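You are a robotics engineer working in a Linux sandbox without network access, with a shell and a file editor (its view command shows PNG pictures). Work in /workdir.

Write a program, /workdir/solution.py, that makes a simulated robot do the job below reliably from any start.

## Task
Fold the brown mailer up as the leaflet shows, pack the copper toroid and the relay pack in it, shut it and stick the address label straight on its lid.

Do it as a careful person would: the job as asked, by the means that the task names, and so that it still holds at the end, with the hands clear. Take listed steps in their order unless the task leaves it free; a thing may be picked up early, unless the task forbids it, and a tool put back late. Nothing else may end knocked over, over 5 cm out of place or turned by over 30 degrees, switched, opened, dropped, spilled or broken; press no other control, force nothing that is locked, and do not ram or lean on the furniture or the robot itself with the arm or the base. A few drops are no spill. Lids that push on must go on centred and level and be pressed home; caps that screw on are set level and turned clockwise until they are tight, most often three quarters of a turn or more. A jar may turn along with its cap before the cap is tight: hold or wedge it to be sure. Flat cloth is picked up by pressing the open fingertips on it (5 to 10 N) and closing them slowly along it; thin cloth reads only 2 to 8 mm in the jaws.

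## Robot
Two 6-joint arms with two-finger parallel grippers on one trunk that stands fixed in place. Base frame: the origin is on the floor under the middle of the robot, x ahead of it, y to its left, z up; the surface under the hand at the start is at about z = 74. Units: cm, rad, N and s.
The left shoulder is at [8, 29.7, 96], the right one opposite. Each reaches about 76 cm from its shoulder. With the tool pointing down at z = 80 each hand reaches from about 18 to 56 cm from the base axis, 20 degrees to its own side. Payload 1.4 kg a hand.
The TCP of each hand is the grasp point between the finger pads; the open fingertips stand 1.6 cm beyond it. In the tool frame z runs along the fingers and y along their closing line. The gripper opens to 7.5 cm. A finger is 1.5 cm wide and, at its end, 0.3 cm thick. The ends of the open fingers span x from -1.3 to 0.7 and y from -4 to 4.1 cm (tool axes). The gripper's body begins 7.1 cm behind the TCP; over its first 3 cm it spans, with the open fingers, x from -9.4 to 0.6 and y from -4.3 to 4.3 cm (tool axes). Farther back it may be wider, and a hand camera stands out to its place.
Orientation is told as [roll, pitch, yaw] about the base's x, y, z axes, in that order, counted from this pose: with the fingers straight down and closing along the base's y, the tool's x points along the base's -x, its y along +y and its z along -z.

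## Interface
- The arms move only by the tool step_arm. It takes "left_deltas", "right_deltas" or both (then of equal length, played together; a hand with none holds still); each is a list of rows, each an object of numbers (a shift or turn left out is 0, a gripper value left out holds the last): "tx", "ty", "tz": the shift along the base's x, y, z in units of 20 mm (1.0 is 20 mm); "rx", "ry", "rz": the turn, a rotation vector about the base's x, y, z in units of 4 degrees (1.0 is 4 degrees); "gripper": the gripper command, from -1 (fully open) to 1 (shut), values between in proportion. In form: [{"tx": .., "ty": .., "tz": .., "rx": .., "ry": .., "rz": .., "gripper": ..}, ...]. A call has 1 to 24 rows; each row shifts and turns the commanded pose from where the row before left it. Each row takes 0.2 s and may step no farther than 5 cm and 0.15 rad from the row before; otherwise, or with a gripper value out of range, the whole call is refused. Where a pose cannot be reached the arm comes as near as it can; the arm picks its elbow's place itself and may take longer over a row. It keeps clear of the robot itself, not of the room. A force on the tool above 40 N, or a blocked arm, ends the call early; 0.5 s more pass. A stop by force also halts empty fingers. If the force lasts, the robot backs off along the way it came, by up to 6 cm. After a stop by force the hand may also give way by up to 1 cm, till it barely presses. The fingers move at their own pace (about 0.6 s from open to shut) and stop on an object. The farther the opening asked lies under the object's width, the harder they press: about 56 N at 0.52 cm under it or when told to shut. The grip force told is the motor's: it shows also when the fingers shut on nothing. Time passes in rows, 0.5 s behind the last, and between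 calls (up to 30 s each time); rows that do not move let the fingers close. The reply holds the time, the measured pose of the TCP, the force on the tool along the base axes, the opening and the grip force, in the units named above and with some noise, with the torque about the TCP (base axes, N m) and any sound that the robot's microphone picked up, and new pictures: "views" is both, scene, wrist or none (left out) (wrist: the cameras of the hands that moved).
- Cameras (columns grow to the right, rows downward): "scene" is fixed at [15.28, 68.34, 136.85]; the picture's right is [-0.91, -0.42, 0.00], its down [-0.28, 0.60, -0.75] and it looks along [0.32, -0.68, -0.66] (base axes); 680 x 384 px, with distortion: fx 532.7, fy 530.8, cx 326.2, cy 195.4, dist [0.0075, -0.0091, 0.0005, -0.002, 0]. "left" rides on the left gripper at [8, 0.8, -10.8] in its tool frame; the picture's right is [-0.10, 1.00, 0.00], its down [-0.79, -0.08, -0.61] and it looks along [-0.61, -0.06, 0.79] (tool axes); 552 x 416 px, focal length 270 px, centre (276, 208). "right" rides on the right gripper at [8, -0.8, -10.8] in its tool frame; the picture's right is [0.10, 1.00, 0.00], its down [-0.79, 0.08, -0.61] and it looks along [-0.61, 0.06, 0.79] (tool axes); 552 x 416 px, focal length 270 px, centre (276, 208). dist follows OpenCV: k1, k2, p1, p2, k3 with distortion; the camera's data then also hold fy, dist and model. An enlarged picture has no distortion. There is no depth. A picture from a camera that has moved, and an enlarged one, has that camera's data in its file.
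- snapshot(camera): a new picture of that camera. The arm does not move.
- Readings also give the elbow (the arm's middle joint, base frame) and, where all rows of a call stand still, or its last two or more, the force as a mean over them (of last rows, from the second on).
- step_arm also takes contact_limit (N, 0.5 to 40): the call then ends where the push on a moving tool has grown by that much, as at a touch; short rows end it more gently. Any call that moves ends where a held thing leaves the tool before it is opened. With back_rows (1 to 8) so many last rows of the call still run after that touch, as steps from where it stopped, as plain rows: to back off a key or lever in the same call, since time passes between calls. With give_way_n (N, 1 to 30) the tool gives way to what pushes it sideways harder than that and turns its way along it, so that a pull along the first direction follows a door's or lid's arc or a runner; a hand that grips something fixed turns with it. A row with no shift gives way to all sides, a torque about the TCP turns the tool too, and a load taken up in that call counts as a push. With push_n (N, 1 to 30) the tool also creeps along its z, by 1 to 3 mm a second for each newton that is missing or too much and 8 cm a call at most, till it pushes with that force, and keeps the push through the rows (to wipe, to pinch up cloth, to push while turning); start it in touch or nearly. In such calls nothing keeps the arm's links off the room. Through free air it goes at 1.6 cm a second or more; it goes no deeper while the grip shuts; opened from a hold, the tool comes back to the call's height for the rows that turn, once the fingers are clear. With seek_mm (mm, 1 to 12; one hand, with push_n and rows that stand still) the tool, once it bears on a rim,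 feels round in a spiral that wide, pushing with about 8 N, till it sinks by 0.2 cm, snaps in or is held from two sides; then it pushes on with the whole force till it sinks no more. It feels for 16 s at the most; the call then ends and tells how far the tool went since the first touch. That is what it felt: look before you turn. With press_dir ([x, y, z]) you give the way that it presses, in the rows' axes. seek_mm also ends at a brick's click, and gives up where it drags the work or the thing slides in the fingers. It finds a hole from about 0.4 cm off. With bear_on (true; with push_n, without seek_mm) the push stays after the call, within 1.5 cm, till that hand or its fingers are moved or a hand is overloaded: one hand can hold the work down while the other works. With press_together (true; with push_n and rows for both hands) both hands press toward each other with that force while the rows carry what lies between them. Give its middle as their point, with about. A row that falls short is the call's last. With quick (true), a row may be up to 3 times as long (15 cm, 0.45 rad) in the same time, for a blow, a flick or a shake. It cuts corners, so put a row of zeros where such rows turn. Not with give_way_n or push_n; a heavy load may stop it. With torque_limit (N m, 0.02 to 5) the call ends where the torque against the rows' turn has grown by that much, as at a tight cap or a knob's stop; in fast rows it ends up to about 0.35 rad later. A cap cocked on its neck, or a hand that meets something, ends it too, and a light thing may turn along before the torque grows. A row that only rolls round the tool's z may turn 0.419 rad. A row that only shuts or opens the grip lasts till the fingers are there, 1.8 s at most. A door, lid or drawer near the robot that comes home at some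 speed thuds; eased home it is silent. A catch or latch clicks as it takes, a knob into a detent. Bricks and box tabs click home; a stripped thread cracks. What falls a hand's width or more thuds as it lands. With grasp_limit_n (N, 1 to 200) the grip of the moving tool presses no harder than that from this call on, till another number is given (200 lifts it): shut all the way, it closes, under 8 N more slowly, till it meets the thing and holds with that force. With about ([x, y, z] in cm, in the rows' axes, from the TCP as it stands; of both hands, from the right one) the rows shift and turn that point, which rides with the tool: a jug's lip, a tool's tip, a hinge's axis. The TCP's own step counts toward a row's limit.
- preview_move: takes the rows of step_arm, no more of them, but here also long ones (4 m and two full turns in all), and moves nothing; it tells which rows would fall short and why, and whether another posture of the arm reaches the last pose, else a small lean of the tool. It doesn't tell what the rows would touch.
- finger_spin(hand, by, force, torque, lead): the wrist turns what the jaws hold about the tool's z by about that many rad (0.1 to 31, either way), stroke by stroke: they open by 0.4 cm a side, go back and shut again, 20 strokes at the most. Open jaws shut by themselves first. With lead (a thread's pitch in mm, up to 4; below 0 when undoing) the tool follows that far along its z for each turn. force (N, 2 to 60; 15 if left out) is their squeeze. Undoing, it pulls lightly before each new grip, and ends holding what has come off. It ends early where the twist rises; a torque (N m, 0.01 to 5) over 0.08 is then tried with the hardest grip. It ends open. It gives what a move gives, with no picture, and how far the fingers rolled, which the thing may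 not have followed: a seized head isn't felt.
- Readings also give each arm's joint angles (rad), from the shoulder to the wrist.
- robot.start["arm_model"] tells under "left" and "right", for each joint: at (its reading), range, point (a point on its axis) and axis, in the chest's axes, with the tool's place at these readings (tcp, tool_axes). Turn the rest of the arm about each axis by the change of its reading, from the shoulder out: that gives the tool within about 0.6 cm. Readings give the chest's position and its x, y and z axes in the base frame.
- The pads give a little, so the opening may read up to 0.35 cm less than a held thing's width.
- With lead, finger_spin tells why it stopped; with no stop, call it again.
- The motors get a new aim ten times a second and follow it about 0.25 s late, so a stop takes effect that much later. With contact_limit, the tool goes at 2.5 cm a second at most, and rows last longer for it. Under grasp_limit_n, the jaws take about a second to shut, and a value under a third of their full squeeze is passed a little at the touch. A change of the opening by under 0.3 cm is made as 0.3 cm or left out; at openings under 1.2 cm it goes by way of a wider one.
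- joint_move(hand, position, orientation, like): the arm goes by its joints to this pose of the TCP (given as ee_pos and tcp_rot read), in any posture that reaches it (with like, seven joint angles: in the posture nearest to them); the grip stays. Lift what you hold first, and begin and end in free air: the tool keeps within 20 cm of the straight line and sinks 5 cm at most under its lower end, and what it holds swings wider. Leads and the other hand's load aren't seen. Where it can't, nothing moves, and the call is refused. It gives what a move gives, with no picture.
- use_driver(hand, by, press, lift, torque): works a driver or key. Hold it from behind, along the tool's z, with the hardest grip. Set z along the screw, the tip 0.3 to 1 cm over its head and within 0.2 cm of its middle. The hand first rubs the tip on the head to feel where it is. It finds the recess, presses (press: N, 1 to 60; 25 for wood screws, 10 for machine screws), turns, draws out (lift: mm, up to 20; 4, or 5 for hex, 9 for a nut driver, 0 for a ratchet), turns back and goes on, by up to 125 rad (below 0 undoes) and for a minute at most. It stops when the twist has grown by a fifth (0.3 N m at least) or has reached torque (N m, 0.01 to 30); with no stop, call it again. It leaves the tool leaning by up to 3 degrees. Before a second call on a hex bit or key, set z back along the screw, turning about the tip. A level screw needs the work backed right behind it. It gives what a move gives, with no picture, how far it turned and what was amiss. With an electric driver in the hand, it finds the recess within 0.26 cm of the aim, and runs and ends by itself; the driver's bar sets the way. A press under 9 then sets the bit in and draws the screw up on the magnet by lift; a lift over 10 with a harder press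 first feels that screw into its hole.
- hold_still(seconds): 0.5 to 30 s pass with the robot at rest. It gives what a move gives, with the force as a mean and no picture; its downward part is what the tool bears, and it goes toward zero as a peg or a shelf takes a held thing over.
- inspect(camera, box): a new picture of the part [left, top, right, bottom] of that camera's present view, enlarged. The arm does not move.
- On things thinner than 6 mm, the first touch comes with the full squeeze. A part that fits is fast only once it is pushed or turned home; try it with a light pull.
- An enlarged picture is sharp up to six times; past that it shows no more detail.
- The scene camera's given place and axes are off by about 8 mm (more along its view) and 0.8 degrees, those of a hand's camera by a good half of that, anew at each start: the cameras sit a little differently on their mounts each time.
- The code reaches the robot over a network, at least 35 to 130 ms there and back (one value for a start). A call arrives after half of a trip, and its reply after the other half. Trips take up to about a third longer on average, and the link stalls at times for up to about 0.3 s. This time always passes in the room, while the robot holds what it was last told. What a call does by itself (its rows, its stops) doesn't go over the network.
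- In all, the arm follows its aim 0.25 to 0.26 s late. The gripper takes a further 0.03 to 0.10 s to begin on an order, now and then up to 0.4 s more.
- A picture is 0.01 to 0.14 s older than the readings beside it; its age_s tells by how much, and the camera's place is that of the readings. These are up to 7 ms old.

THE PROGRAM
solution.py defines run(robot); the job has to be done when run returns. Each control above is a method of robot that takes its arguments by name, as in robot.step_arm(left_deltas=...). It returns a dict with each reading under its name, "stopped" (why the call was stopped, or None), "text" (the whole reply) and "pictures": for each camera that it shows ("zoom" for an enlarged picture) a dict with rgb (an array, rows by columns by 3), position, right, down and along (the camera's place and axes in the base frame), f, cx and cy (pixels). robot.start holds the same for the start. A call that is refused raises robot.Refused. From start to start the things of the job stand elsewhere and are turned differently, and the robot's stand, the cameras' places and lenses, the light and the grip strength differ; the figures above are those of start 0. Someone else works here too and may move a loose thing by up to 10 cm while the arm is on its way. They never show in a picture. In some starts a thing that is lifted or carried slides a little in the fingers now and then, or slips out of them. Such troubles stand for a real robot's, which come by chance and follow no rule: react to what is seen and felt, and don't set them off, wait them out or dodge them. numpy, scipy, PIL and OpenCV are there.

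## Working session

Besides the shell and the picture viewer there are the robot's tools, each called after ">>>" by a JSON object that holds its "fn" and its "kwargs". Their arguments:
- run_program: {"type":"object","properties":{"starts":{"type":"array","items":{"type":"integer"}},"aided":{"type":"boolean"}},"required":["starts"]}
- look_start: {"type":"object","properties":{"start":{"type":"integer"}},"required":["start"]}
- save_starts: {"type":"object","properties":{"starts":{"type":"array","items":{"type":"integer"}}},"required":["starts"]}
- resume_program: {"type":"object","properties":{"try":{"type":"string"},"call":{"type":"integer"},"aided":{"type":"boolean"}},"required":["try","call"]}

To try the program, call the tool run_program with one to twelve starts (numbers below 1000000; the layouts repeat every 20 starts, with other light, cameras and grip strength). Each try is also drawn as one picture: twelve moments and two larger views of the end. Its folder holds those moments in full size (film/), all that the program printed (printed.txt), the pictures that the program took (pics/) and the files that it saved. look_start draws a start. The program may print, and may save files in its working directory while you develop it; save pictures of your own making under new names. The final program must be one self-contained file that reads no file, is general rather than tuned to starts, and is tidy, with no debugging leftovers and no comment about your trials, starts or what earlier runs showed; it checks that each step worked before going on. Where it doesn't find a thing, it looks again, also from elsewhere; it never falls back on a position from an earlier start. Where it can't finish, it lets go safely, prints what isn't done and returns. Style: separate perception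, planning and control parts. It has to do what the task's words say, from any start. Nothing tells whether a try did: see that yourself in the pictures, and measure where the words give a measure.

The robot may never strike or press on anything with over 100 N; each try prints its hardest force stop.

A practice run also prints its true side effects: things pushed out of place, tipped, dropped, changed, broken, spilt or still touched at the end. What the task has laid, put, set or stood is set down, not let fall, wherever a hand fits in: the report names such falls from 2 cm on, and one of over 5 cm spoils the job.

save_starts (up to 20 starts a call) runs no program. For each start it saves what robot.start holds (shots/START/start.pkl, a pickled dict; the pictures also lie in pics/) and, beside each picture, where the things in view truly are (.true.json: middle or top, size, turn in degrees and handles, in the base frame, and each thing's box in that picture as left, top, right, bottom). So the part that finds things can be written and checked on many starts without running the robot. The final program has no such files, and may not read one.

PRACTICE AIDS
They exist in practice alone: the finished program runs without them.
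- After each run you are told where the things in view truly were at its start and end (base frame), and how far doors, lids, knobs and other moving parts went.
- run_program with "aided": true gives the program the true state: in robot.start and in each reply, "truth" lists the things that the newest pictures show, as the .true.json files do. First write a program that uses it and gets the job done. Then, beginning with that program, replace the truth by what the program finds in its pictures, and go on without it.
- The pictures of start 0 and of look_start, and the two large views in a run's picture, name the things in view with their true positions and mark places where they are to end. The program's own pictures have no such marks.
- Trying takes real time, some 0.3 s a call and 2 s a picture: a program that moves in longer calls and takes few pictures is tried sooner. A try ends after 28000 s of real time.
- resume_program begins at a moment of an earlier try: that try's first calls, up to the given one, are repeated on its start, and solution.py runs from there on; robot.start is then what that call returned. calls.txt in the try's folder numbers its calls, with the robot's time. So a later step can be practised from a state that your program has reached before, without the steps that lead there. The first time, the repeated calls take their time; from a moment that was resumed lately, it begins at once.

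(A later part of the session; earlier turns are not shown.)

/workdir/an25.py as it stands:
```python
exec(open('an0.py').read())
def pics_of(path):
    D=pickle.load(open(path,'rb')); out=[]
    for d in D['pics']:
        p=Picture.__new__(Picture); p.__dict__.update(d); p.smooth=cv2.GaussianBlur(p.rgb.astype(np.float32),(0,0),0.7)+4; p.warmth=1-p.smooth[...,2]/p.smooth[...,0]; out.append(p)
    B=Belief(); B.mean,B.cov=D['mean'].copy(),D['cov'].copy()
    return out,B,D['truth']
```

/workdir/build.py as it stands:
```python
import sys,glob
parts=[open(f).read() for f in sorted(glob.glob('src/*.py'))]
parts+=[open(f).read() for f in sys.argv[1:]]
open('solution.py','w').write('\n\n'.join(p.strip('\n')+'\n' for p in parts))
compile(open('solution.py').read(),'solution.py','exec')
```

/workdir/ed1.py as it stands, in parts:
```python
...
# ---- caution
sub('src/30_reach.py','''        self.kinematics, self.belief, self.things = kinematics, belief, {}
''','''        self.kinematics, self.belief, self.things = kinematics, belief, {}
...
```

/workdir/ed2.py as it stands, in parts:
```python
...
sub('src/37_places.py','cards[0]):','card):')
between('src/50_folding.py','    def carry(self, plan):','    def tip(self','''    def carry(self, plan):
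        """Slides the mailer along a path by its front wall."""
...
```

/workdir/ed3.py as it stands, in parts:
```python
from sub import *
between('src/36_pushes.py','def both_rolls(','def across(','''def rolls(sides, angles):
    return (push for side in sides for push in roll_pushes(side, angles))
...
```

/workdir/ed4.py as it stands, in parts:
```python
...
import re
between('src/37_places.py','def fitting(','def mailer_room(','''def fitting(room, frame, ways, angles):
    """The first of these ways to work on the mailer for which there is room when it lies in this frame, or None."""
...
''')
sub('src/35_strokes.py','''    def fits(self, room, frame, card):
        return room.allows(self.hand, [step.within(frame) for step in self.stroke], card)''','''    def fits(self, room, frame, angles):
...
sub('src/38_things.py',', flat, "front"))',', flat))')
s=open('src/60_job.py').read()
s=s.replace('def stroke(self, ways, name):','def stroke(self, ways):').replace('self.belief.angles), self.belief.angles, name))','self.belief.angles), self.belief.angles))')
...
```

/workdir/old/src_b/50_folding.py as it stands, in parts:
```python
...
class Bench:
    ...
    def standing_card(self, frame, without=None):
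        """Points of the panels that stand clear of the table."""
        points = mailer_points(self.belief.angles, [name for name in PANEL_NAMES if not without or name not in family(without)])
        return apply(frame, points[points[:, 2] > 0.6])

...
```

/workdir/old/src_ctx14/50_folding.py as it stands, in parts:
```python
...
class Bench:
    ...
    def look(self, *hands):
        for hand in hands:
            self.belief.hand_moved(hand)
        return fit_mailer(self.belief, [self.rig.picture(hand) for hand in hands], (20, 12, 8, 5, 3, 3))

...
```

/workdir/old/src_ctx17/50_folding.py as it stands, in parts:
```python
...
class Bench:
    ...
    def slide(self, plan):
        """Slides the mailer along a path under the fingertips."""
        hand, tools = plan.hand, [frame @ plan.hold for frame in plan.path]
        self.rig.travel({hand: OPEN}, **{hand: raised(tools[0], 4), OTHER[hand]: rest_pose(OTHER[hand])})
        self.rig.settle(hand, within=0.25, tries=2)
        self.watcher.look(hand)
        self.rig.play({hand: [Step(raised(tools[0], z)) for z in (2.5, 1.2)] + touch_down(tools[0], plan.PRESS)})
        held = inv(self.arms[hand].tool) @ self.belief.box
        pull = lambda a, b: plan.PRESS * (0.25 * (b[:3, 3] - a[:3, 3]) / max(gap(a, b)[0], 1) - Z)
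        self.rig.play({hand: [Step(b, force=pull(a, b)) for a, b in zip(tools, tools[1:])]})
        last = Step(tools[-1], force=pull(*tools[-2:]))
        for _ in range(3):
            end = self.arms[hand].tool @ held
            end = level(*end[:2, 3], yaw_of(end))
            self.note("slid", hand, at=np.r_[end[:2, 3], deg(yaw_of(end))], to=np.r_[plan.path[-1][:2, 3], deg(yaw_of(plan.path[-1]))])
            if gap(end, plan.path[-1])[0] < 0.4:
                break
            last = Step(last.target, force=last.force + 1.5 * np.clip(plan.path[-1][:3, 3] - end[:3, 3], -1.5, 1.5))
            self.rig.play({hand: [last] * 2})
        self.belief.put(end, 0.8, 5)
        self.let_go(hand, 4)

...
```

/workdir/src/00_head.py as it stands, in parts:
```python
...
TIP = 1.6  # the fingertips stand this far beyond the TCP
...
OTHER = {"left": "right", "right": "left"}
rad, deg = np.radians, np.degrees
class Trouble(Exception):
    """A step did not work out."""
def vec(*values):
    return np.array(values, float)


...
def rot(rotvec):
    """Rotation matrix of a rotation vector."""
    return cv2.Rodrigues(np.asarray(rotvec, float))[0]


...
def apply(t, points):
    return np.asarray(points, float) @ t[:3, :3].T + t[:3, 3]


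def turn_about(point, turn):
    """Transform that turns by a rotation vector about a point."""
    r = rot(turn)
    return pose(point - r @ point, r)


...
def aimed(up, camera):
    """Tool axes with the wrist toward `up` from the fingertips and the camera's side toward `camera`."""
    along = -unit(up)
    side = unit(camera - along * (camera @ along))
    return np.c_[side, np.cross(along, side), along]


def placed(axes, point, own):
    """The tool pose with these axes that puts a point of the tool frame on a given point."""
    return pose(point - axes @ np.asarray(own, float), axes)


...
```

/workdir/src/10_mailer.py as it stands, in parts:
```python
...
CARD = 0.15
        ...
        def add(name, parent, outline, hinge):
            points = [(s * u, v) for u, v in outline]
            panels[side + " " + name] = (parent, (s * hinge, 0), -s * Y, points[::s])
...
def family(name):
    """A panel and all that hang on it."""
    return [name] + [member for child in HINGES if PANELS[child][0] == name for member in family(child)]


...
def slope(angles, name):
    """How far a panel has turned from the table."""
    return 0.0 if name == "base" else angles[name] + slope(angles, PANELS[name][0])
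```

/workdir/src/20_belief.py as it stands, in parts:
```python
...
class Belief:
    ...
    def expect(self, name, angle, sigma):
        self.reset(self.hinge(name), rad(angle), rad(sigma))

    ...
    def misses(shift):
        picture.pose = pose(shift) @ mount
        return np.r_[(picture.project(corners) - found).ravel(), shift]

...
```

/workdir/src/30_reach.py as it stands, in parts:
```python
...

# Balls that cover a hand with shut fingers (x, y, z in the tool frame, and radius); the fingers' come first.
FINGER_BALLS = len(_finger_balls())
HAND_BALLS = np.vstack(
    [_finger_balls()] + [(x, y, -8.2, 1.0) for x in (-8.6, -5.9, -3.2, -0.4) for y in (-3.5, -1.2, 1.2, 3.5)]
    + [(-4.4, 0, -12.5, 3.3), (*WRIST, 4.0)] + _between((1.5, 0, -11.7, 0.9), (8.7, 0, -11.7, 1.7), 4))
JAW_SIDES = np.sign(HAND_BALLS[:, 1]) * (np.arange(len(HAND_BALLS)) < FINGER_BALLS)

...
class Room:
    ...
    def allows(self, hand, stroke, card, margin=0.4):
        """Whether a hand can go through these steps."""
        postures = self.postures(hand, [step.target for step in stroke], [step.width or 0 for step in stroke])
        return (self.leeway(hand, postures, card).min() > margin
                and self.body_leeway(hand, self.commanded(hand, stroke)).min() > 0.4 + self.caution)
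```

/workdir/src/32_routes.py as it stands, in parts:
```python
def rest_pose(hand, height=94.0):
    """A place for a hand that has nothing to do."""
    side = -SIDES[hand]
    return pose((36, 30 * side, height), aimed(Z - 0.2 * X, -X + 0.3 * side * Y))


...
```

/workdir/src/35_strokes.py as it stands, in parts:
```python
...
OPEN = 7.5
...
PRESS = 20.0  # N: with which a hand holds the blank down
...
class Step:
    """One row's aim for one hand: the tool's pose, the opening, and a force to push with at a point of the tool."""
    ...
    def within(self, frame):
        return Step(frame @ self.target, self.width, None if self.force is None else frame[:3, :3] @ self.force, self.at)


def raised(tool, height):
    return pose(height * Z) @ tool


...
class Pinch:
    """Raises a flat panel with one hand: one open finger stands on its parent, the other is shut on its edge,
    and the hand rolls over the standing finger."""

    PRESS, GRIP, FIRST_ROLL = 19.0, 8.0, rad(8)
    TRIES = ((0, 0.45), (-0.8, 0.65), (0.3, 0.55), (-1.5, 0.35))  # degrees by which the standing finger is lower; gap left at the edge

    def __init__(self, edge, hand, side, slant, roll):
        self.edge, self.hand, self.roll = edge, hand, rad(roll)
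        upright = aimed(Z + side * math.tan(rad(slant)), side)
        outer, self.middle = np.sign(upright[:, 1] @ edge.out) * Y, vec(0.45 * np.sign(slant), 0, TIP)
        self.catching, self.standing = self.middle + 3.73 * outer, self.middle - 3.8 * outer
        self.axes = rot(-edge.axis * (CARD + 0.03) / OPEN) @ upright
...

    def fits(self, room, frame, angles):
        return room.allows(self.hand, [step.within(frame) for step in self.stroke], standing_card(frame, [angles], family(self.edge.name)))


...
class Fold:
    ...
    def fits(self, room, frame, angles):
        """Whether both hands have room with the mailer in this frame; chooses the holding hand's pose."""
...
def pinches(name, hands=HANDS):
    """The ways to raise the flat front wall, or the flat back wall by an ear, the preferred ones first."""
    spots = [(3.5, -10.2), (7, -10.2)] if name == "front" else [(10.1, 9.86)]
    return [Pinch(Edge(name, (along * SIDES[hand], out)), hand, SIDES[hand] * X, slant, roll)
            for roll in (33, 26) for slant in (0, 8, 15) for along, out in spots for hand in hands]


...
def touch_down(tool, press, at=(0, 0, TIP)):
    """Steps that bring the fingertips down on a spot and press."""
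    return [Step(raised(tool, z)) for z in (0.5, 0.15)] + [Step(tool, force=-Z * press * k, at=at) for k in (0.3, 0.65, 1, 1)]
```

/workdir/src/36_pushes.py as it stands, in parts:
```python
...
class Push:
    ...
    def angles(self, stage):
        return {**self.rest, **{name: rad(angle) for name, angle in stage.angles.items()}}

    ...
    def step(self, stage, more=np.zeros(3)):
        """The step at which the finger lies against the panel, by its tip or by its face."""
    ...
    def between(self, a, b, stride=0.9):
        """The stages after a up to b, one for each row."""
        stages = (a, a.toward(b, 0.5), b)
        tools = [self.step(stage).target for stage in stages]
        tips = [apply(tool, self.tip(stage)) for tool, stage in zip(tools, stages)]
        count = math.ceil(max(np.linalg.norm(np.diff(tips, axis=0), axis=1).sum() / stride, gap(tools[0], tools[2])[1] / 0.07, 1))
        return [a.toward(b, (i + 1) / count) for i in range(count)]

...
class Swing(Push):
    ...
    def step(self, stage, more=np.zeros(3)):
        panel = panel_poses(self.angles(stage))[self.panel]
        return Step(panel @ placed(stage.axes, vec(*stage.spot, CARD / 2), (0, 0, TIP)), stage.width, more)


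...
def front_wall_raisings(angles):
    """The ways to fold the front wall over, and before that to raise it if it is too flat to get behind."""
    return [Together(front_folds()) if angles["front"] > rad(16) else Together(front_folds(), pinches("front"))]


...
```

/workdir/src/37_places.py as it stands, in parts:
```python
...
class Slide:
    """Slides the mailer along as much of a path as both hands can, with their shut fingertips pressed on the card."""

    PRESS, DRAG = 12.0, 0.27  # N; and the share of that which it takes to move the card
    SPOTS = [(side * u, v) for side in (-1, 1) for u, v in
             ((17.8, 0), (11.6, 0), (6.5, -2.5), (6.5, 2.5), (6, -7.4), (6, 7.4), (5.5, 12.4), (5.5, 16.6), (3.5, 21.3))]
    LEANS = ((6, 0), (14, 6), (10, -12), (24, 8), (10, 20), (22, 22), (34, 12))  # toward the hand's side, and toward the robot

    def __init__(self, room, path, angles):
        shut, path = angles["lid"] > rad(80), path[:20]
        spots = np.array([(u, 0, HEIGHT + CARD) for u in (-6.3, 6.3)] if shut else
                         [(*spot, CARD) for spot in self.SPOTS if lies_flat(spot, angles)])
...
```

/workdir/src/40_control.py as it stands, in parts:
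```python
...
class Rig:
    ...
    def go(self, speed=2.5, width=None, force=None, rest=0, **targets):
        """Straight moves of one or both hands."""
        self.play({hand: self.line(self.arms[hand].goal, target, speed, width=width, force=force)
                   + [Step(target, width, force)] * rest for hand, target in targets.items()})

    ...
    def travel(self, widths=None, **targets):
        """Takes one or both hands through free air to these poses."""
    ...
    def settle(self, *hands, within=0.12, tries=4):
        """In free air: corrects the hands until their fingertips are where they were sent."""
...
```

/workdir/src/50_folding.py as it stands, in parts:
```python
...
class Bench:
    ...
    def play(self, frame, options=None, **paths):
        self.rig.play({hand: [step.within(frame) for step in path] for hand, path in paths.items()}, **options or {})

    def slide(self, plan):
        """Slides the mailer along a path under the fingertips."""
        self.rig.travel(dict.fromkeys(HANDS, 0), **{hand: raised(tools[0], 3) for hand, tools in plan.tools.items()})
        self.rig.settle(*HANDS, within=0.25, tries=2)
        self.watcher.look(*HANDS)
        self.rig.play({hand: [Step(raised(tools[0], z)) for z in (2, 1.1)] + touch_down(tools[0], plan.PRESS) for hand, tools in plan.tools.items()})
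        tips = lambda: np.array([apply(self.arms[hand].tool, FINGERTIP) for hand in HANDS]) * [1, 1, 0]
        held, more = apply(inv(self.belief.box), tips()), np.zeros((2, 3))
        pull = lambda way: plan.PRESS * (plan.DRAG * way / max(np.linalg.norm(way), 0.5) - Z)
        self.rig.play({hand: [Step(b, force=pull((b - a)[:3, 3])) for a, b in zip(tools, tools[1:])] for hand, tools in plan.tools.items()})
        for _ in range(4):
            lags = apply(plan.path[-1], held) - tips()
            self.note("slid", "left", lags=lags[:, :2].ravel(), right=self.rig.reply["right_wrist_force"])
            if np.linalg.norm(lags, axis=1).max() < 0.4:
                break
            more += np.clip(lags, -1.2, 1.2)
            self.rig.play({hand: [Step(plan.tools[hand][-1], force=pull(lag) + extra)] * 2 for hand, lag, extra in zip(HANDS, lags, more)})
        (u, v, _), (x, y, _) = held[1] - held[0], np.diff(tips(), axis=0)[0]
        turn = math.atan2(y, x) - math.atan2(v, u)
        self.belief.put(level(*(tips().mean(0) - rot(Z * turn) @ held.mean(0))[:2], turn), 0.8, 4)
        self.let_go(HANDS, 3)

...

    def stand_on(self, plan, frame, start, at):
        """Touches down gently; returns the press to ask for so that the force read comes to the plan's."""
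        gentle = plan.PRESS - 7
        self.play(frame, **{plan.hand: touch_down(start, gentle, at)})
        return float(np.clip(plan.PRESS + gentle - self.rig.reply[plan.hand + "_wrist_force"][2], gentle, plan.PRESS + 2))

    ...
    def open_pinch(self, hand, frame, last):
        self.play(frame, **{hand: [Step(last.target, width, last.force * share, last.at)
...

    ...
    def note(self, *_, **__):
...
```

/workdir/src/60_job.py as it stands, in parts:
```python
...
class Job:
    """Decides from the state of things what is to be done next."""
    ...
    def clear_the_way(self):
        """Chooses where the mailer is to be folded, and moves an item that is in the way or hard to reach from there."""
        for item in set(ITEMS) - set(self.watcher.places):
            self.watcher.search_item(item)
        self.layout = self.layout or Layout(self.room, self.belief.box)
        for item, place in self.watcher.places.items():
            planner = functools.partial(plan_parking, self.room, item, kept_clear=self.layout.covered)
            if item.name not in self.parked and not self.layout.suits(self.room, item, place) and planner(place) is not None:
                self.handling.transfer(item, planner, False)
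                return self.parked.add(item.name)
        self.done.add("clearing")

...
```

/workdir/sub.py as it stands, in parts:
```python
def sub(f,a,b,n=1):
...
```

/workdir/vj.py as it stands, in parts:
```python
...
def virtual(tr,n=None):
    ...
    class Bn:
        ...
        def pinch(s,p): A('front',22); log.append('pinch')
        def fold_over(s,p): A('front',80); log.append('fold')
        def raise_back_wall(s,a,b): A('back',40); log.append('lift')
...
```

```bash
cd /workdir && cat src/55_things.py src/38_things.py
```

```text
# ---------------------------------------------------------------- control: the items and the label


class Handling:
    """Moves the items, and brings the label from its feeder to the lid."""

    ITEM_GRIP = 20  # N

    def __init__(self, bench):
        self.bench, self.rig, self.watcher = bench, bench.rig, bench.watcher
        self.belief, self.room, self.arms = bench.belief, bench.room, bench.arms

    def reach_item(self, item, planner):
        """Brings a hand over an item, wherever it is by then; returns the plan for its transfer."""
        for _ in range(4):
            planned = self.watcher.places[item]
            plan = planner(planned)
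            if plan is None:
                raise Trouble(f"no room to move the {item.name}")
            self.rig.travel({plan.hand: OPEN}, **{plan.hand: plan.approach, OTHER[plan.hand]: rest_pose(OTHER[plan.hand])})
            self.rig.settle(plan.hand, within=0.25, tries=2)
            if not self.watcher.sight_item(item, plan.hand):
                self.watcher.search_item(item)
                continue
            frame = min((self.watcher.places[item] @ level(0, 0, turn, 0) for turn in (0, math.pi)), key=lambda f: gap(f, planned)[1])
            if gap(frame, planned)[0] < 1.5 and gap(frame, planned)[1] < rad(12):
                plan.aim(frame)
                if self.room.body_leeway(plan.hand, self.room.commanded(plan.hand, [Step(plan.taking, OPEN)])).min() > 0.4:
                    return plan
        raise Trouble(f"the {item.name} did not stay where it was seen")

    def holds(self, plan):
        return self.arms[plan.hand].opening > min(plan.width, 4.2) - 1.2

    def transfer(self, item, planner, into_box):
        """Picks an item up and sets it down as a planner tells."""
        plan = self.reach_item(item, planner)
        hand = plan.hand
        self.rig.go(speed=1.6, **{hand: plan.taking @ pose(-2.8 * Z)})
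        self.rig.settle(hand, within=0.25, tries=2)
        self.rig.go(speed=0.8, **{hand: raised(plan.taking, 0.1)})
        if (self.arms[hand].tool - plan.taking)[2, 3] > 1.1:
            raise Trouble(f"a finger came down on the {item.name}")
        self.rig.settle(hand, within=0.15, tries=3)
        self.rig.grip(hand, 0, self.ITEM_GRIP)
        plan.taken(self.arms[hand].tool)
        self.bench.note("taken", hand)
        try:
            if abs(self.arms[hand].opening - plan.width) > 0.8:
                raise Trouble(f"the fingers missed the {item.name}")
            self.carry(plan, [raised(plan.taking, 1)] + plan.way)
            if into_box:
                self.aim_at_box(plan)
            self.carry(plan, [plan.above(plan.height)] * 2)
            self.rig.settle(hand, within=0.15, tries=2)
            self.carry(plan, [plan.above(z) for z in np.r_[np.arange(plan.height - 1.2, 1.5, -1.2), 1.2, 0.9]])
            self.rig.settle(hand, within=0.2, tries=2)
            self.carry(plan, [plan.above(z) for z in (0.5, 0.2, -0.1)])
        except Trouble:
            self.put_down(plan)
            self.watcher.forget_item(item)
            raise
        self.bench.note("set down", hand)
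        self.let_item_go(plan, plan.above(0))
        self.watcher.note_item(item, plan.result)

    def aim_at_box(self, plan):
        """From over the mailer, corrects where the item is to go; takes it back the way it came if the mailer is gone."""
        box = self.belief.box
        try:
            self.watcher.look(plan.hand)
        except Trouble:
            self.carry(plan, plan.way[::-1])
            raise
        plan.target = self.belief.box @ inv(box) @ plan.target

    def carry(self, plan, tools):
        self.rig.play({plan.hand: [Step(tool) for tool in tools]})
        if not self.holds(plan):
            raise Trouble(f"the {plan.item.name} slipped from the fingers")

    def put_down(self, plan):
        """Ends a transfer early: lowers what the hand still holds until it rests, and lets go."""
        tool = self.arms[plan.hand].goal
        if self.holds(plan):
            lowest = raised(tool, plan.taking[2, 3] - tool[2, 3])
            with contextlib.suppress(Trouble):
                self.rig.play({plan.hand: self.rig.line(tool, lowest, 1)}, contact_limit=12)
        self.let_item_go(plan, self.arms[plan.hand].goal)

    def let_item_go(self, plan, tool):
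        self.rig.grip(plan.hand, min(plan.width + plan.PLAY, OPEN))
        self.rig.play({plan.hand: [Step(tool @ pose(-Z * back)) for back in np.r_[0.4, np.arange(1, plan.height + 2, 1.5)]]})

    def peel(self, plan):
        """Takes the label off its feeder."""
        hand, arm = plan.hand, self.arms[plan.hand]
        self.rig.travel({hand: plan.OPENING}, **{hand: self.watcher.label @ plan.viewing})
        self.rig.settle(hand, within=0.15, tries=2)
        self.belief.hand_moved(hand)
        label = self.watcher.sight_label(hand, self.watcher.label, ranging=True)
        if label is None or gap(label, self.watcher.label)[0] > 2:
            raise Trouble("the label is not where it was")
        self.bench.note("label", hand, label=np.r_[label[:3, 3], deg(yaw_of(label))])
        self.rig.go(speed=1.2, **{hand: label @ plan.approach})
        self.rig.settle(hand)
        self.rig.go(speed=0.6, **{hand: label @ plan.grip})
        self.rig.settle(hand, within=0.15, tries=3)
        for limit in (15, 200):
            with contextlib.suppress(Trouble):
                self.bench.play(label, dict(grasp_limit_n=limit), **{hand: [Step(plan.grip, 0)] * 5})
        self.bench.note("pinched", hand)
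        for way in (1, -1, 1):
            self.bench.play(label, **{hand: [Step(tool) for tool in plan.loosening(way)]})
            lag = np.linalg.norm(apply(arm.goal, FINGERTIP) - apply(arm.tool, FINGERTIP))
            self.bench.note("loosened", hand, lag=lag)
            if lag < 0.45:
                break
        self.bench.play(label, **{hand: [Step(tool) for tool in plan.lifting]})
        self.bench.note("lifted", hand)

    def hover(self, plan):
        """Holds the label over the lid; returns the frame in which the grip has to be for it to lie right, or None if
        the other hand's camera shows no label there."""
        hand, holder = plan.hand, OTHER[plan.hand]
        self.rig.travel({hand: 0}, **{hand: self.belief.box @ LABEL_PLACE @ raised(plan.grip, 6), holder: self.watcher.over_lid(holder)})
        self.watcher.look(holder)
        place = self.belief.box @ LABEL_PLACE
        self.rig.go(speed=1.2, **{hand: place @ raised(plan.grip, plan.HOVER)})
        held = self.arms[hand].tool @ inv(plan.grip)
        held = level(*held[:2, 3], yaw_of(held), held[2, 3])
        seen = self.watcher.sight_label(holder, held, ranging=True, least=0.4)
        if seen is None:
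            return None
        shift = inv(held) @ seen
        self.bench.note("hovering", hand, off=np.r_[shift[:3, 3], deg(yaw_of(shift))])
        return place @ inv(level(*shift[:2, 3], yaw_of(shift), 0))

    def lay(self, plan, frame):
        """Lays the label that a hand holds on the lid, and draws that hand out while the other presses it on."""
        hand, holder = plan.hand, OTHER[plan.hand]
        self.rig.go(speed=0.5, **{hand: frame @ raised(plan.grip, plan.HOVER - 0.7)})
        self.rig.settle(hand)
        self.rig.go(speed=0.3, rest=1, **{hand: frame @ plan.laying})
        self.bench.note("laid", hand)
        self.rig.travel({holder: 0}, **{holder: self.belief.box @ plan.hold.approach})
        self.rig.settle(holder, within=0.15, tries=2)
        self.bench.play(self.belief.box, **{holder: plan.hold.taking()})
        self.bench.holding[holder] = (self.belief.box, plan.hold)
        self.bench.play(frame, **{hand: [Step(plan.laying, 0.5)] + [Step(plan.leaving[0], 1.0)] * 3 + [Step(tool, 1.0) for tool in plan.leaving]})
        self.bench.note("left", hand)
        self.bench.release(holder)
        self.belief.nudged(0.4, 2)

    def smooth(self, label):
        """Presses the label on at its corners and sides."""
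        box = self.belief.box
        for hand, side in SIDES.items():
            spots = [apply(inv(box) @ label, vec(side * u, v, 0))[:2] for u, v in ((0.9, -1.9), (3.2, -1.9), (3.2, 1.8), (0.9, 0.6))]
            for index, (_, hold) in enumerate(filter(None, [lid_press(self.room, box, spot, 9, [hand]) for spot in spots])):
                self.rig.travel({hand: 0}, **{hand: box @ hold.approach, **({} if index else {OTHER[hand]: rest_pose(OTHER[hand])})})
                self.bench.play(box, **{hand: hold.taking() + hold.leaving()})
# ---------------------------------------------------------------- planning: moving the items and the label

FINGERTIP = vec(0, 0, TIP)


def glide(room, hand, start, end):
    """Tool poses up to the last of two, with the fingertips on a straight line and the wrist turning within its range."""
    (first, last), tips = room.postures(hand, [start, end]).q, [apply(tool, FINGERTIP) for tool in (start, end)]
    count = math.ceil(max(np.linalg.norm(tips[1] - tips[0]) / 1.8, np.abs(last - first).max() / 0.08, 1))
    return [placed(room.kinematics[hand].chain(first + share * (last - first))[0][:3, :3], tips[0] + share * (tips[1] - tips[0]),
                   FINGERTIP) for share in np.arange(1, count) / count] + [end]


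class Transfer:
    """Takes an item by its sides and sets it down elsewhere. In its frames x points to the camera's side."""

    LOW, HIGH = 2.6, 7.8  # heights at which it passes over the other item, and over the mailer's walls
    PLAY = 0.6  # by which the fingers open to let go

    def __init__(self, hand, item, frame, turn, lean):
        self.hand, self.item, self.turn = hand, item, level(0, 0, rad(turn), 0)
        self.width = 2 * item.half[int(turn % 180 == 0)]
        axes = aimed(Z + X * math.tan(rad(lean)), X)
        centred = placed(axes, np.zeros(3), (-0.15, 0, TIP - 0.6))
        self.grip = raised(centred, 0.2 - apply(centred, tip_corner(axes, -Z))[2])
        self.aim(frame)

    def aim(self, frame):
        self.taking = frame @ self.turn @ self.grip
        self.approach = self.taking @ pose(-7.5 * Z)

    def taken(self, tool):
        """Allows for where along the item the fingers have really shut."""
        along = self.grip[:3, :3] @ inv(self.taking)[:3, :3] @ (tool - self.taking)[:3, 3] * X
        self.grip = pose(along) @ self.grip

    def can_take(self, room, card):
        return room.allows(self.hand, [Step(tool, OPEN) for tool in (self.approach, blend(self.approach, self.taking, 0.5), self.taking)], card)

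    def above(self, height):
        return self.target @ pose(height * Z) @ self.grip

    def can_bring(self, room, card, target, stations=()):
        """Whether it can be set down in a frame, by way of some stations, at the last of which it is raised; plans the way."""
        self.target, self.height = target, self.HIGH if stations else self.LOW
        stroke = [Step(self.above(0) @ pose(-Z * back), self.width + self.PLAY) for back in (0, self.height + 1)]
        if not room.allows(self.hand, stroke, card):
            return False
        over = [pose(station - target[:3, 3]) @ self.above(0) for station in stations]
        corners = [raised(tool, self.LOW) for tool in [self.taking] + over] + [raised(tool, self.height) for tool in over[-1:]]
        corners.append(self.above(self.height))
        self.way = corners[:1] + [tool for a, b in zip(corners, corners[1:]) for tool in glide(room, self.hand, a, b)]
        hull = np.vstack([apply(tool @ inv(self.turn @ self.grip), self.item.hull) for tool in self.way])
        if min(thing.distance(hull).min() for thing in room.things.values()) < 0.4:
            return False
        centres, radii = (postures := room.postures(self.hand, self.way, self.width)).centres, postures.radii
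        if len(card) and min(cKDTree(card).query(hull)[0].min() + 0.7, (cKDTree(card).query(centres)[0] - radii).min()) < 1.6:
            return False
        return room.allows(self.hand, [Step(tool, self.width) for tool in self.way + [self.above(self.height / 2)]], card)

    @property
    def result(self):
        """The item's pose afterwards."""
        frame = self.target @ inv(self.turn)
        return level(*frame[:2, 3], 0 if self.item.round else yaw_of(frame))


def takings(room, item, frame, card, leans, turns=()):
    """The ways to take an item that there is room for, the preferred ones first."""
    for hand in HANDS:
        toward = room.kinematics[hand].points[0] - frame[:3, 3]
        facing = lambda turn: abs(wrap(yaw_of(frame) + rad(turn) - math.atan2(toward[1], toward[0])))
        for group in ([range(0, 360, 30)] if item.round else [(0, 180), turns]):
            for lean in leans:
                ways = (Transfer(hand, item, frame, turn, lean) for turn in sorted(group, key=facing)[:5])
                yield from (way for way in ways if way.can_take(room, card))


PACKED_AT = {RELAY: -2.8, TOROID: 3.8}


def plan_packing(room, item, frame, box, angles):
    """A transfer of an item into the open mailer, or None. The hand leans away from the lid; lid and walls may give a little."""
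    card = standing_card(box, [{**angles, "front": rad(83), "back": rad(85), "lid": min(angles["lid"], 0) - rad(3)}])
    room, lean = room.without(item.name), rad(12)
    for way in takings(room, item, frame, card, (14, 24, 33)):
        side = SIDES[way.hand]
        target = box @ pose((PACKED_AT[item], 1.0, CARD + way.width / 2 * math.sin(lean)), rot(X * lean) @ rot(Z * math.pi * (side < 0)))
        for stations in ([(17.5, -1.5)], [(23, 2), (17.5, -1.5)]):
            if way.can_bring(room, card, target, [apply(box, vec(u * side, v, CARD)) for u, v in stations]):
                return way
    return None


def parking_spots(room, near, kept_clear):
    """Free spots on the left of the table that lie apart from some points, the better ones first."""
    spots = np.array([(x, y, TABLE_Z) for x in np.arange(max(room.things["table"].edge + 6, 26), 53, 3) for y in np.arange(24, 47, 2.75)])
    spots = spots[np.min([thing.distance(spots) for thing in room.things.values()], 0) > 6.5]
    apart = cKDTree(kept_clear).query(spots)[0]
    cost = -3 * np.minimum(apart, 12) + 0.1 * np.linalg.norm(spots - near, axis=1) + 0.3 * np.linalg.norm(spots[:, :2] - [36, 36], axis=1)
    return spots[np.argsort(cost)]


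def plan_parking(room, item, frame, kept_clear):
    """A transfer of an item to a spot that is out of the way and easy to reach, or None."""
    room, card = room.without(item.name), np.zeros((0, 3))
    spots = parking_spots(room, frame[:3, 3], kept_clear)[:8]
    for way in itertools.islice(takings(room, item, frame, card, (8, 20, 32, 42, 52), (90, 270)), 12):
        for spot in spots:
            for bearing in (180, 150, 210, 120, 240) if way.width < 5 else (110, 250, 90, 270):
                if way.can_bring(room, card, level(*spot[:2], rad(bearing))):
                    return way
    return None


class Layout:
    """The best frame for folding the flat blank, and the points that it covers there and on its way."""

    def __init__(self, room, box):
        room, flat = room.without(RELAY.name, TOROID.name), dict.fromkeys(HINGES, 0.0)
        walled = {**flat, **{name: rad(88) for name in HINGES if name in ("front", "back") or name.endswith("ear")}}
        self.rolled = {**walled, **{name: rad(90) for side in SIDES for name in family(side + " outer")}}
        rolling = lambda frame, side: fitting(room, frame, roll_pushes(side, walled), walled)
        homes = (best_frame(room, BEST_PLACE, walled, lambda frame: test(rolling(frame, side) for side in SIDES)) for test in (all, any))
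        self.home = next((home for home in homes if home is not None), BEST_PLACE)
        first = best_frame(room, self.home, flat, lambda frame: fitting(room, frame, front_wall_raisings(flat), flat))
        path = plan_slide(room, box, self.home if first is None else first, flat)
        self.worked, passed = (np.vstack([apply(frame, BLANK[::3]) for frame in frames]) for frames in ([self.home, path[-1]], path))
        self.covered = np.vstack([self.worked, passed])

    def suits(self, room, item, place):
        """Whether an item lies clear of the work and can be packed from there."""
        apart = lambda points: np.linalg.norm(points - place[:3, 3], axis=1).min()
        return apart(self.worked) > 8 and apart(self.covered) > 5.5 and plan_packing(room, item, place, self.home, self.rolled) is not None


LABEL_PLACE = pose((1.2, 0.15, HEIGHT + CARD))  # on the shut lid


class Peel:
    """Takes the label by its free edge. Poses are in the label's frame."""

    OPENING, HOVER = 2.6, 2.8

    def __init__(self, hand, camera, slant, pitch):
        self.hand, self.axes = hand, rot(X * rad(-pitch)) @ rot(Z * rad(slant)) @ aimed(-Y, camera * X)
        self.grip = self.tool(0, -1.75, 0)
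        self.approach = self.grip @ pose(-3.2 * Z)
        self.viewing = raised(self.grip @ pose(-6.5 * Z), 1.5)
        self.camera, self.laying = camera, self.tool(0, -1.75, 0.2, 3)
        self.lifting = [self.tool(0, -1.75 - back, up) for back, up in ((0.2, 0.6), (0.6, 1.4), (1.3, 2.4), (3, 3.4), (5, 4))]
        self.leaving = [self.tool(0, -1.75 - back, 0.55 + 0.3 * back, 3) for back in np.arange(0, 4.1, 0.3)] + [self.tool(0, -7, 4, 3)]

    def tool(self, along, inward, up, dip=0):
        return placed(rot(X * rad(-dip)) @ self.axes, vec(along, inward, up), FINGERTIP)

    def loosening(self, way):
        """Poses that pull the label sideways until its glue lets go."""
        return [self.tool(way * self.camera * along, -1.75, 0.2) for along in (0.3, 0.6, 0.9, 1.2, 1.5, 1.8, 2.1, 2.4, 2.4)]

    def can_take(self, room, label):
        tools = [self.viewing, self.approach, self.grip, self.loosening(1)[-1], self.loosening(-1)[-1], self.lifting[-1]]
        return room.allows(self.hand, [Step(label @ tool, self.OPENING) for tool in tools], None)

    def can_lay(self, room, box, angles):
        """Whether both hands have room at the lid; chooses the pose of the one that presses the label on."""
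        stroke = [Step(LABEL_PLACE @ tool, 1.0) for tool in (raised(self.grip, 3), self.grip, self.leaving[0], self.leaving[-1])]
        if not room.allows(self.hand, [step.within(box) for step in stroke], None):
            return False
        holder = OTHER[self.hand]
        spot = apply(LABEL_PLACE, vec(2.3 * SIDES[holder], 1.2, 0))[:2]
        self.hold = choose_hold(room, holder, box, lid_presses(holder, box, spot, 13), stroke, [angles])
        return self.hold is not None


def peels():
    return [Peel("right", camera, slant, pitch) for pitch in (25, 35, 45) for slant in (0, 22, -22, 45, -45) for camera in (1, -1)]
```

```bash
cd /workdir && for d in runs/132_start*; do echo == $d; grep -h "^T\|trouble" $d/out.txt | grep -v "u9.6" | grep -v "g 8" | cut -c1-170; done | head -90
```

```text
== runs/132_start43
T b l u10.1 g17 p19 from 0 caught 7.06/11 |  5.0 7.04/16 | 10.3 6.99/14 set 0.1
T b l u10.1 g13 p24 from 0 caught 7.20/12 |  5.5 7.15/11 | 10.6 7.13/10 set 0.1
T b r u10.1 g17 p24 from 0 caught 7.11/12 |  5.5 7.08/11 | 10.1 7.02/14 set 0.1
T b l u10.1 g13 p19 from 0 caught 6.97/16 |  5.6 6.95/15 |  9.8 6.92/13 set 0.1
T f l u3.5 g10 p22 from 0 caught 7.08/11 |  5.2 7.06/10 | 10.5 7.04/ 9 | 13.3 6.99/17 | 25.0 6.60/10 |  6.9 4.76/ 0 set 6.9
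left trouble a move fell short
     trouble: front=6 ['trial', 'stand_on', 'play', 'play', 'send']
T f r u3.5 g10 p22 from 7 caught 6.79/11 | 11.5 6.76/10 | 16.4 6.74/ 8 | 19.2 6.28/14 | 27.5 5.36/15 | 38.6 5.20/17 set 18.2
== runs/132_start55
T b r u10.1 g17 p19 from 0 caught 6.92/14 |  5.5 6.90/15 | 10.4 6.85/14 set 0.0
T b r u10.1 g13 p24 from 0 caught 6.83/13 |  5.3 6.83/12 |  0.1 5.13/ 0 set 0.0
T b l u10.1 g17 p24 from 0 caught 6.69/12 |  5.7 6.62/15 | 10.2 6.60/14 set 0.0
T b r u10.1 g13 p19 from 0 caught 6.83/14 |  5.2 6.81/12 | 10.3 6.79/11 set 0.2
T f r u3.5 g10 p22 from 0 caught 6.99/10 |  5.5 6.97/ 9 | 11.0 6.95/ 7 | 13.4 6.92/16 | 24.1 6.60/10 | 10.3 4.42/ 0 set 10.3
T f r u3.5 g10 p22 from 10 caught 6.51/12 | 15.4 6.46/11 | 20.2 6.44/ 9 | 22.5 6.03/11 | 29.5 5.24/16 | 40.9 5.20/16 set 19.5
== runs/132_start63
T b r u10.1 g13 p24 from 0 caught 6.87/16 |  5.1 6.85/14 | 10.2 6.80/11 set 0.2
T b l u10.1 g17 p24 from 0 caught 6.92/15 |  5.3 6.87/14 | 10.9 6.85/12 set 0.1
T b l u10.1 g13 p19 from 0 caught 6.85/11 |  5.0 6.82/ 9 |  9.6 6.79/ 8 set -0.0
T b r u10.1 g17 p19 from -0 caught 6.92/15 |  5.2 6.90/15 |  9.8 6.86/12 set 0.1
T f r u3.5 g10 p22 from 0 caught 7.14/12 |  5.7 7.13/12 | 11.2 7.08/ 9 | 13.8 7.06/16 | 25.5 6.57/10 |  9.1 4.44/ 0 set 9.1
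T f r u3.5 g10 p22 from 9 caught 6.61/12 | 13.8 6.58/10 | 19.1 6.55/ 8 | 21.9 6.31/16 | 30.5 5.38/ 9 | 41.4 5.14/17 set 20.1
== runs/132_start74
T b r u10.1 g17 p19 from 0 caught 7.10/13 |  5.5 7.07/12 | 10.4 6.97/13 set 0.1
T b l u10.1 g17 p24 from 0 caught 6.94/15 |  5.5 6.92/14 | 10.4 6.86/11 set 0.2
T b r u10.1 g13 p24 from 0 caught 7.23/17 |  5.1 7.20/14 | 10.0 7.18/13 set 0.1
T b r u10.1 g13 p19 from 0 caught 7.10/14 |  5.3 7.10/13 |  9.5 7.07/11 set 0.1
T f l u3.5 g10 p22 from 0 caught 7.07/14 |  5.3 7.05/13 | 10.6 7.02/12 | 13.2 6.99/16 |  5.6 6.16/ 0 |  5.6 4.45/ 0 set 5.6
left trouble a hand was stopped
     trouble: front=5 ['trial', 'play', 'play', 'send']
T f l u3.5 g10 p22 from 6 caught 6.63/9 |  9.9 6.63/ 7 | 12.9 6.60/ 6 | 15.2 5.88/10 | 22.5 5.25/17 | 33.5 5.23/17 set 13.8
== runs/132_start75
T b l u10.1 g13 p24 from 0 caught 6.99/12 |  5.6 6.97/10 | 10.1 6.93/ 9 set 0.0
T b r u10.1 g17 p24 from 0 caught 6.81/15 |  5.1 6.79/14 | 10.2 6.73/14 set 0.2
T b l u10.1 g17 p19 from 0 caught 6.80/14 |  5.2 6.77/15 |  9.8 6.73/15 set 0.1
T b l u10.1 g13 p19 from 0 caught 6.90/7 |  5.1 6.85/14 | 10.0 6.83/12 set 0.2
right trouble a hand was stopped
     trouble:  ['trial', 'play', 'play', 'send']
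right trouble a hand was stopped
     trouble:  ['trial', 'play', 'play', 'send']
right trouble a hand was stopped
     trouble:  ['trial', 'play', 'play', 'send']
== runs/132_start94
T b r u10.1 g13 p19 from -0 caught 6.99/10 |  0.0 5.34/ 1 |  0.1 4.47/ 0 set 0.0
T b l u10.1 g13 p24 from 0 caught 6.90/16 |  5.7 6.87/14 | 10.4 6.84/12 set 0.2
T b r u10.1 g17 p19 from 0 caught 6.90/15 |  5.5 6.90/14 |  0.0 5.45/ 0 set 0.0
T b r u10.1 g17 p24 from 0 caught 6.93/14 |  5.4 6.90/12 | 10.1 6.84/16 set 0.0
T f l u3.5 g10 p22 from 0 caught 7.10/12 |  5.1 7.08/10 | 10.7 7.05/ 9 | 13.1 6.99/16 |  5.5 5.86/ 0 |  5.5 4.38/ 0 set 5.5
T f l u3.5 g10 p22 from 6 caught 6.44/11 | 11.0 6.41/10 | 16.0 6.38/ 8 | 18.2 5.65/10 | 21.3 5.22/17 |  4.2 4.38/ 0 set 5.5
T f l u3.5 g10 p22 from 6 caught 6.38/12 | 11.1 6.35/10 | 15.6 6.32/ 8 | 13.7 5.45/16 | 22.5 5.28/17 | 33.3 5.22/16 set 13.8
```

```bash
cd /workdir && cat > e1.py <<'EOF'
from sub import *
f='src/35_strokes.py'
between(f,'    PRESS, GRIP, FIRST_ROLL = 19.0','    def fits(self, room, frame, angles):\n        return room.allows(self.hand, [step.within(frame) for step in self.stroke], standing_card(frame, [angles], family(self.edge.name)))','''    FIRST_ROLL, WIDTH = rad(8), 4.5
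    # From try to try: degrees by which the standing finger is lower, the gap left at the edge, and the press (N).
    TRIES = ((0, 0.45, 19), (-0.8, 0.65, 17), (0.3, 0.55, 20), (-1.5, 0.35, 15))

    def __init__(self, edge, hand, side, slant, roll):
        self.edge, self.hand, self.roll = edge, hand, rad(roll)
        self.squeeze = dict(grasp_limit_n=20 if edge.name == "front" else 17)
        upright = aimed(Z + side * math.tan(rad(slant)), side)
        outer, self.middle = np.sign(upright[:, 1] @ edge.out) * Y, vec(0.45 * np.sign(slant), 0, TIP)
        self.catching, self.standing = self.middle + 3.73 * outer, self.middle - 3.8 * outer
        self.axes = rot(-edge.axis * (CARD + 0.03) / OPEN) @ upright
        rolling = self.rolling(self.start(), np.linspace(0, self.roll, 3), 25)
        self.stroke = [Step(raised(self.start(), 2.5), OPEN)] + rolling + [Step(raised(rolling[-1].target, 3), OPEN)]

    def start(self, angle=0.0, attempt=0):
        """The tool's pose before its fingers shut on a panel that stands at this angle."""
        tilt, gap, _ = self.TRIES[attempt % len(self.TRIES)]
        spot = self.edge.hinge * [1, 1, 0] + self.edge.out * (self.edge.length * math.cos(angle) + gap + 0.3 * (angle > 0))
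        level = placed(self.axes, spot, self.catching)
        if angle > 0:
            return turn_about(apply(level, self.standing), self.edge.axis * 0.3 * self.edge.length * math.sin(angle) / OPEN) @ level
        return turn_about(apply(level, self.middle), self.edge.axis * rad(tilt)) @ level

    def rolling(self, start, rolls, press):
        return [Step(turn_about(apply(start, self.standing), self.edge.axis * roll) @ start, self.WIDTH, -Z * press, self.standing)
                for roll in rolls]

''')
sub(f,'for roll in (33, 26) for slant','for roll in ((30, 25) if name == "front" else (10,)) for slant')
f='src/50_folding.py'
between(f,'    def stand_on(self','    def fold_over','''    def stand_on(self, hand, frame, start, at, press):
        """Touches down gently; returns the press to ask for so that the force read comes to the wanted one."""
        gentle = press - 7
        self.play(frame, **{hand: touch_down(start, gentle, at)})
        return float(np.clip(press + gentle - self.rig.reply[hand + "_wrist_force"][2], gentle, press + 2))

    def catch_edge(self, plan, frame, angle=0.0):
        """Shuts the fingers on an edge, from try to try a little differently, and raises it a bit; returns the tool's
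        first pose, the press and the last step."""
        hand, attempt = plan.hand, self.misses[plan.hand]
        start, at = plan.start(angle, attempt), plan.standing if angle else plan.middle
        self.misses[hand] += 1
        self.rig.go(speed=1, **{hand: frame @ raised(start, 0.7 + plan.edge.length * math.sin(angle))})
        self.rig.settle(hand, within=0.1)
        if angle:
            self.rig.go(speed=0.5, **{hand: frame @ raised(start, 0.7)})
        press = self.stand_on(hand, frame, start, at, plan.TRIES[attempt % len(plan.TRIES)][2])
        self.play(frame, plan.squeeze, **{hand: [Step(start, 6.0, -Z * press, at)] * 5})
        path = plan.rolling(start, plan.FIRST_ROLL * np.arange(1, 5) / 4, press + 2)
        self.play(frame, plan.squeeze, **{hand: path})
        self.note("catch", hand, attempt=attempt, press=press, squeeze=self.rig.reply[hand + "_finger_force"])
        if self.arms[hand].opening < plan.WIDTH + 0.4 or self.rig.reply[hand + "_finger_force"] < 4:
            self.open_pinch(hand, frame, path[-1])
            raise Trouble("the fingers did not catch the edge")
        self.misses[hand] -= 1
        return start, press + 2, path[-1]

    def pinch(self, plan):
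        """Raises a panel's edge with one hand."""
        hand, name, other = plan.hand, plan.edge.name, OTHER[plan.hand]
        self.rig.travel({hand: OPEN}, **{hand: self.belief.box @ raised(plan.start(), 3.5), other: rest_pose(other)})
        self.watcher.look(hand)
        frame, angle = self.belief.box, slope(self.belief.angles, name)
        start, press, _ = self.catch_edge(plan, frame, angle * (angle > rad(4)))
        path = plan.rolling(start, np.r_[plan.FIRST_ROLL, np.linspace(plan.FIRST_ROLL, plan.roll, 9)], press)
        self.play(frame, plan.squeeze, **{hand: path})
        self.rig.robot.hold_still(seconds=10)
        self.note("rolled", hand)
        self.open_pinch(hand, frame, path[-1])
        self.belief.expect(name, deg(self.belief.angles[name]) + 11, 8)

''')
sub(f,'''        for _ in range(4):
            lags = apply''','''        for _ in range(3):
            lags = apply''')
sub(f,'''.max() < 0.4:
                break
            more += np.clip(lags, -1.2, 1.2)
''','''.max() < 0.6:
                break
            more = more * (np.sum(more * lags, 1, keepdims=True) > 0) + np.clip(lags, -0.8, 0.8)
''')
sub('src/37_places.py','PRESS, DRAG = 12.0, 0.27','PRESS, DRAG = 7.0, 0.27')
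sub('src/36_pushes.py','angles["front"] > rad(16)','angles["front"] > rad(15)')
f='src/30_reach.py'
sub(f,"the fingers' come first.","the fingers' come first, their racks' last.")
sub(f,'(8.7, 0, -11.7, 1.7), 4))','(8.7, 0, -11.7, 1.7), 4)\n    + [(-8.4, -4.8, -8.2, 0.7), (-0.6, 4.8, -8.2, 0.7)])')
sub(f,'JAW_SIDES = np.sign(HAND_BALLS[:, 1]) * (np.arange(len(HAND_BALLS)) < FINGER_BALLS)','JAW_SIDES = np.r_[np.sign(HAND_BALLS[:FINGER_BALLS, 1]), np.zeros(len(HAND_BALLS) - FINGER_BALLS - 2), 1, -1]')
sub(f,'.min() > 0.4 + self.caution)','.min() > 0.6 + self.caution)')
f='src/60_job.py'
sub(f,'''                return self.parked.add(item.name)''','''                self.tries["clearing"] = 0
                return self.parked.add(item.name)''')
EOF
python3 e1.py; cat > exp/p2.py <<'EOF'
PEEK|={'pressed','left','rolled','pinched','curled'}
Job.MOST_TRIES=5
EOF
grep -n "JAW_SIDES\|HAND_BALLS" src/* | grep -v 30_reach; cat vj.py; ls runs | tail -60 | tr '\n' ' '
```

```text
# virtual job: planning only.  usage: vj.py try[:call] ...
exec(open('an33.py').read())
import re
def virtual(tr,n=None):
    if n is None: n=int(re.search(r'TASK clearing call (\d+)',open('runs/%s/out.txt'%tr).read())[1])
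    st,R,B,places=state(tr,n); log=[]; t0=time.time()
    class W:
        def __init__(s): s.places=places; s.label=st['label']; s.locked=set(st['locked']); s.inside=[]
        def observe(s,h=()): pass
        def forget_item(s,i): s.places.pop(i,None); R.things.pop(i.name,None)
        def contents(s): return s.inside
        def find_label_again(s): pass
        def label_on_lid(s): pass
        def search_item(s,i): raise Trouble('search')
    w=W(); A=lambda n,a:B.expect(n,a,1)
    class Bn:
        def release(s,*a): pass
        def back_off(s): raise SystemError
        def slide(s,p): B.put(p.path[-1],.1,.1); log.append('S%s'%F(B.box).round().astype(int))
        def carry(s,p): B.put(p.path[-1],.1,.1); log.append('C%s'%F(B.box).round().astype(int))
        def pinch(s,p): A('front',22); log.append('pinch')
        def fold_over(s,p): A('front',80); log.append('fold')
        def raise_back_wall(s,a,b): A('back',40); log.append('lift')
        def push(s,p,d=0):
            if 'ear' in p.panel: A(p.panel,90)
            else: A('back',66 if deg(B.angles['back'])<58 else 83)
            log.append(''.join(x[0] for x in p.panel.split()))
        def swing(s,p,d): A(p.panel,55 if p.panel=='tuck' else 88); log.append(''.join(x[0] for x in p.panel.split()))
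        def roll(s,p):
            for part in ("outer","top","inner","front ear","back ear"): A(f"{p.hand} {part}",89.5); w.locked.add(f"{p.hand} {part}")
            A('front',88); A('back',88); log.append('roll')
        def shut(s,p):
            for n in ('lid','tuck'): A(n,90)
            log.append('shut')
    class H:
        def transfer(s,i,planner,into):
            p=planner(w.places[i]); log.append(('pack ' if into else 'park ')+i.name[0]+p.hand[0])
            if into: w.inside.append(i)
            else: w.places[i]=p.result; R.things[i.name]=i.block(p.result)
        def drag(s,i,planner):
            p=planner(w.places[i]); log.append('drag '+i.name[0]+p.hand[0]+str(F(p.result).round())); w.places[i]=p.result; R.things[i.name]=i.block(p.result)
        def peel(s,p): log.append('peel'+p.hand[0])
        def hover(s,p): return 1
        def lay(s,*a): pass
        def smooth(s,*a): pass
    j=Job.__new__(Job); j.belief,j.room,j.watcher,j.bench,j.handling=B,R,w,Bn(),H()
    j.unchecked=False; j.peel=None; j.__dict__.update(st['job']); j.layout=None; j.done-={'clearing'}; log.append(str(F(B.box).round()))
    try:
        while (t:=j.next_task()) is not None:
            t1=time.time(); j.tries[t[0]]+=1; j.moving=[]; t[1]()
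            if time.time()-t1>20: log.append('(%.0fs)'%(time.time()-t1))
            if j.tries[t[0]]>8: raise Trouble('loop')
        log.append('DONE')
    except Trouble as e: log.append('!! %s: %s'%(t[0],e))
    print(tr,'L%d'%(int(tr.split('start')[1])%20),' '.join(log).replace('  ',' ').replace('[ ','['),'%.0fs'%(time.time()-t0),flush=True)
if __name__=='__main__':
  for a in sys.argv[1:]:
    virtual(*[int(x) if x.isdigit() else x for x in a.split(':')])
122_start1 122_start10 122_start11 122_start2 122_start3 122_start4 122_start7 123_start34 124_start34 125_start34 125_start37 126_start0 126_start1 126_start2 126_start3 126_start4 126_start5 127_start34 128_start40 128_start41 128_start43 128_start44 128_start45 128_start46 128_start47 128_start48 128_start49 128_start51 128_start52 128_start53 129_start43 129_start45 129_start54 129_start55 130_start60 130_start61 130_start62 130_start64 130_start66 130_start67 130_start70 130_start71 130_start72 130_start76 130_start78 130_start79 131_start43 131_start45 131_start54 131_start55 131_start58 131_start63 131_start65 131_start74 132_start43 132_start55 132_start63 132_start74 132_start75 132_start94 
```

```bash
cd /workdir && python3 build.py exp/live.py exp/p2.py && cat an33.py | head -30; (timeout 250 python3 vj.py 128_start43 128_start40 > v/vj1.txt 2>&1 &) ; timeout 250 python3 vj.py 128_start45 128_start44; sleep 5; cat v/vj1.txt
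```

```text
exec(open('an25.py').read())
np.set_printoptions(precision=2,suppress=True,linewidth=200)
F=lambda f:None if f is None else np.r_[f[:2,3],deg(yaw_of(f))].round(1)
def state(tr,n):
    st=pickle.load(open('runs/%s/cp%03d.pkl'%(tr,n),'rb')); B=Belief(); B.mean,B.cov=st['mean'],st['cov']
    R=Room({h:Kinematics(st['start'],h) for h in HANDS},B); tb=Table.__new__(Table); tb.__dict__.update(st['table']); R.things['table']=tb; R.things['feeder']=feeder_block(st['label'])
    places={i:st['places'][i.name] for i in ITEMS if i.name in st['places']}
    for i,f in places.items(): R.things[i.name]=i.block(f)
    return st,R,B,places
if 0:
  for tr,n in (('119_start25',51),('119_start34',50),('119_start37',42)):
    st,R,B,places=state(tr,n)
    for h in HANDS:
        a=st['arms'][h]; print(tr,h,'mount',a['mount'][:3,3]-a['nominal_mount'][:3,3],B.mean[B.part[h]][:22])
128_start45 L5 [43.  6. -85.] park rl pinch fold C[38  0 -92] lift t l rbe lbe lfe rfe roll roll pack rl pack cl rw lw t shut peelr DONE 18s
128_start44 L4 [28.  2. -68.] park cl S[33  0 -127] pinch fold C[28  6 -94] lift S[38 -3 -92] t l C[38  6 -92] rbe lbe lfe rfe roll roll pack rl pack cl C[38  0 -92] rw lw t shut peelr DONE 42s
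128_start43 L3 [34. -6. -92.] park cl pinch fold C[38  0 -92] lift t l rbe lbe lfe rfe roll roll pack rl pack cl rw lw t shut peelr DONE 7s
```

```bash
cd /workdir && sleep 20; cat v/vj1.txt; (nohup python3 vj.py 128_start41 128_start46 128_start47 128_start48 128_start49 128_start51 128_start52 128_start53 132_start74 132_start75 130_start79 > v/vj2.txt 2>&1 &)
```

```text
128_start43 L3 [34. -6. -92.] park cl pinch fold C[38  0 -92] lift t l rbe lbe lfe rfe roll roll pack rl pack cl rw lw t shut peelr DONE 7s
128_start40 L0 [30.  9. -117.] park rl (31s) park cl S[32  12 -127] pinch fold C[28  9 -108] C[28  9 -92] lift C[36  9 -92] t C[38  9 -101] l C[38 18 -92] rbe lbe lfe C[38  9 -88] rfe roll C[38 21 -96] roll pack rl pack cl C[38  3 -92] rw lw t shut S[38  9 -83] peelr DONE 69s
```

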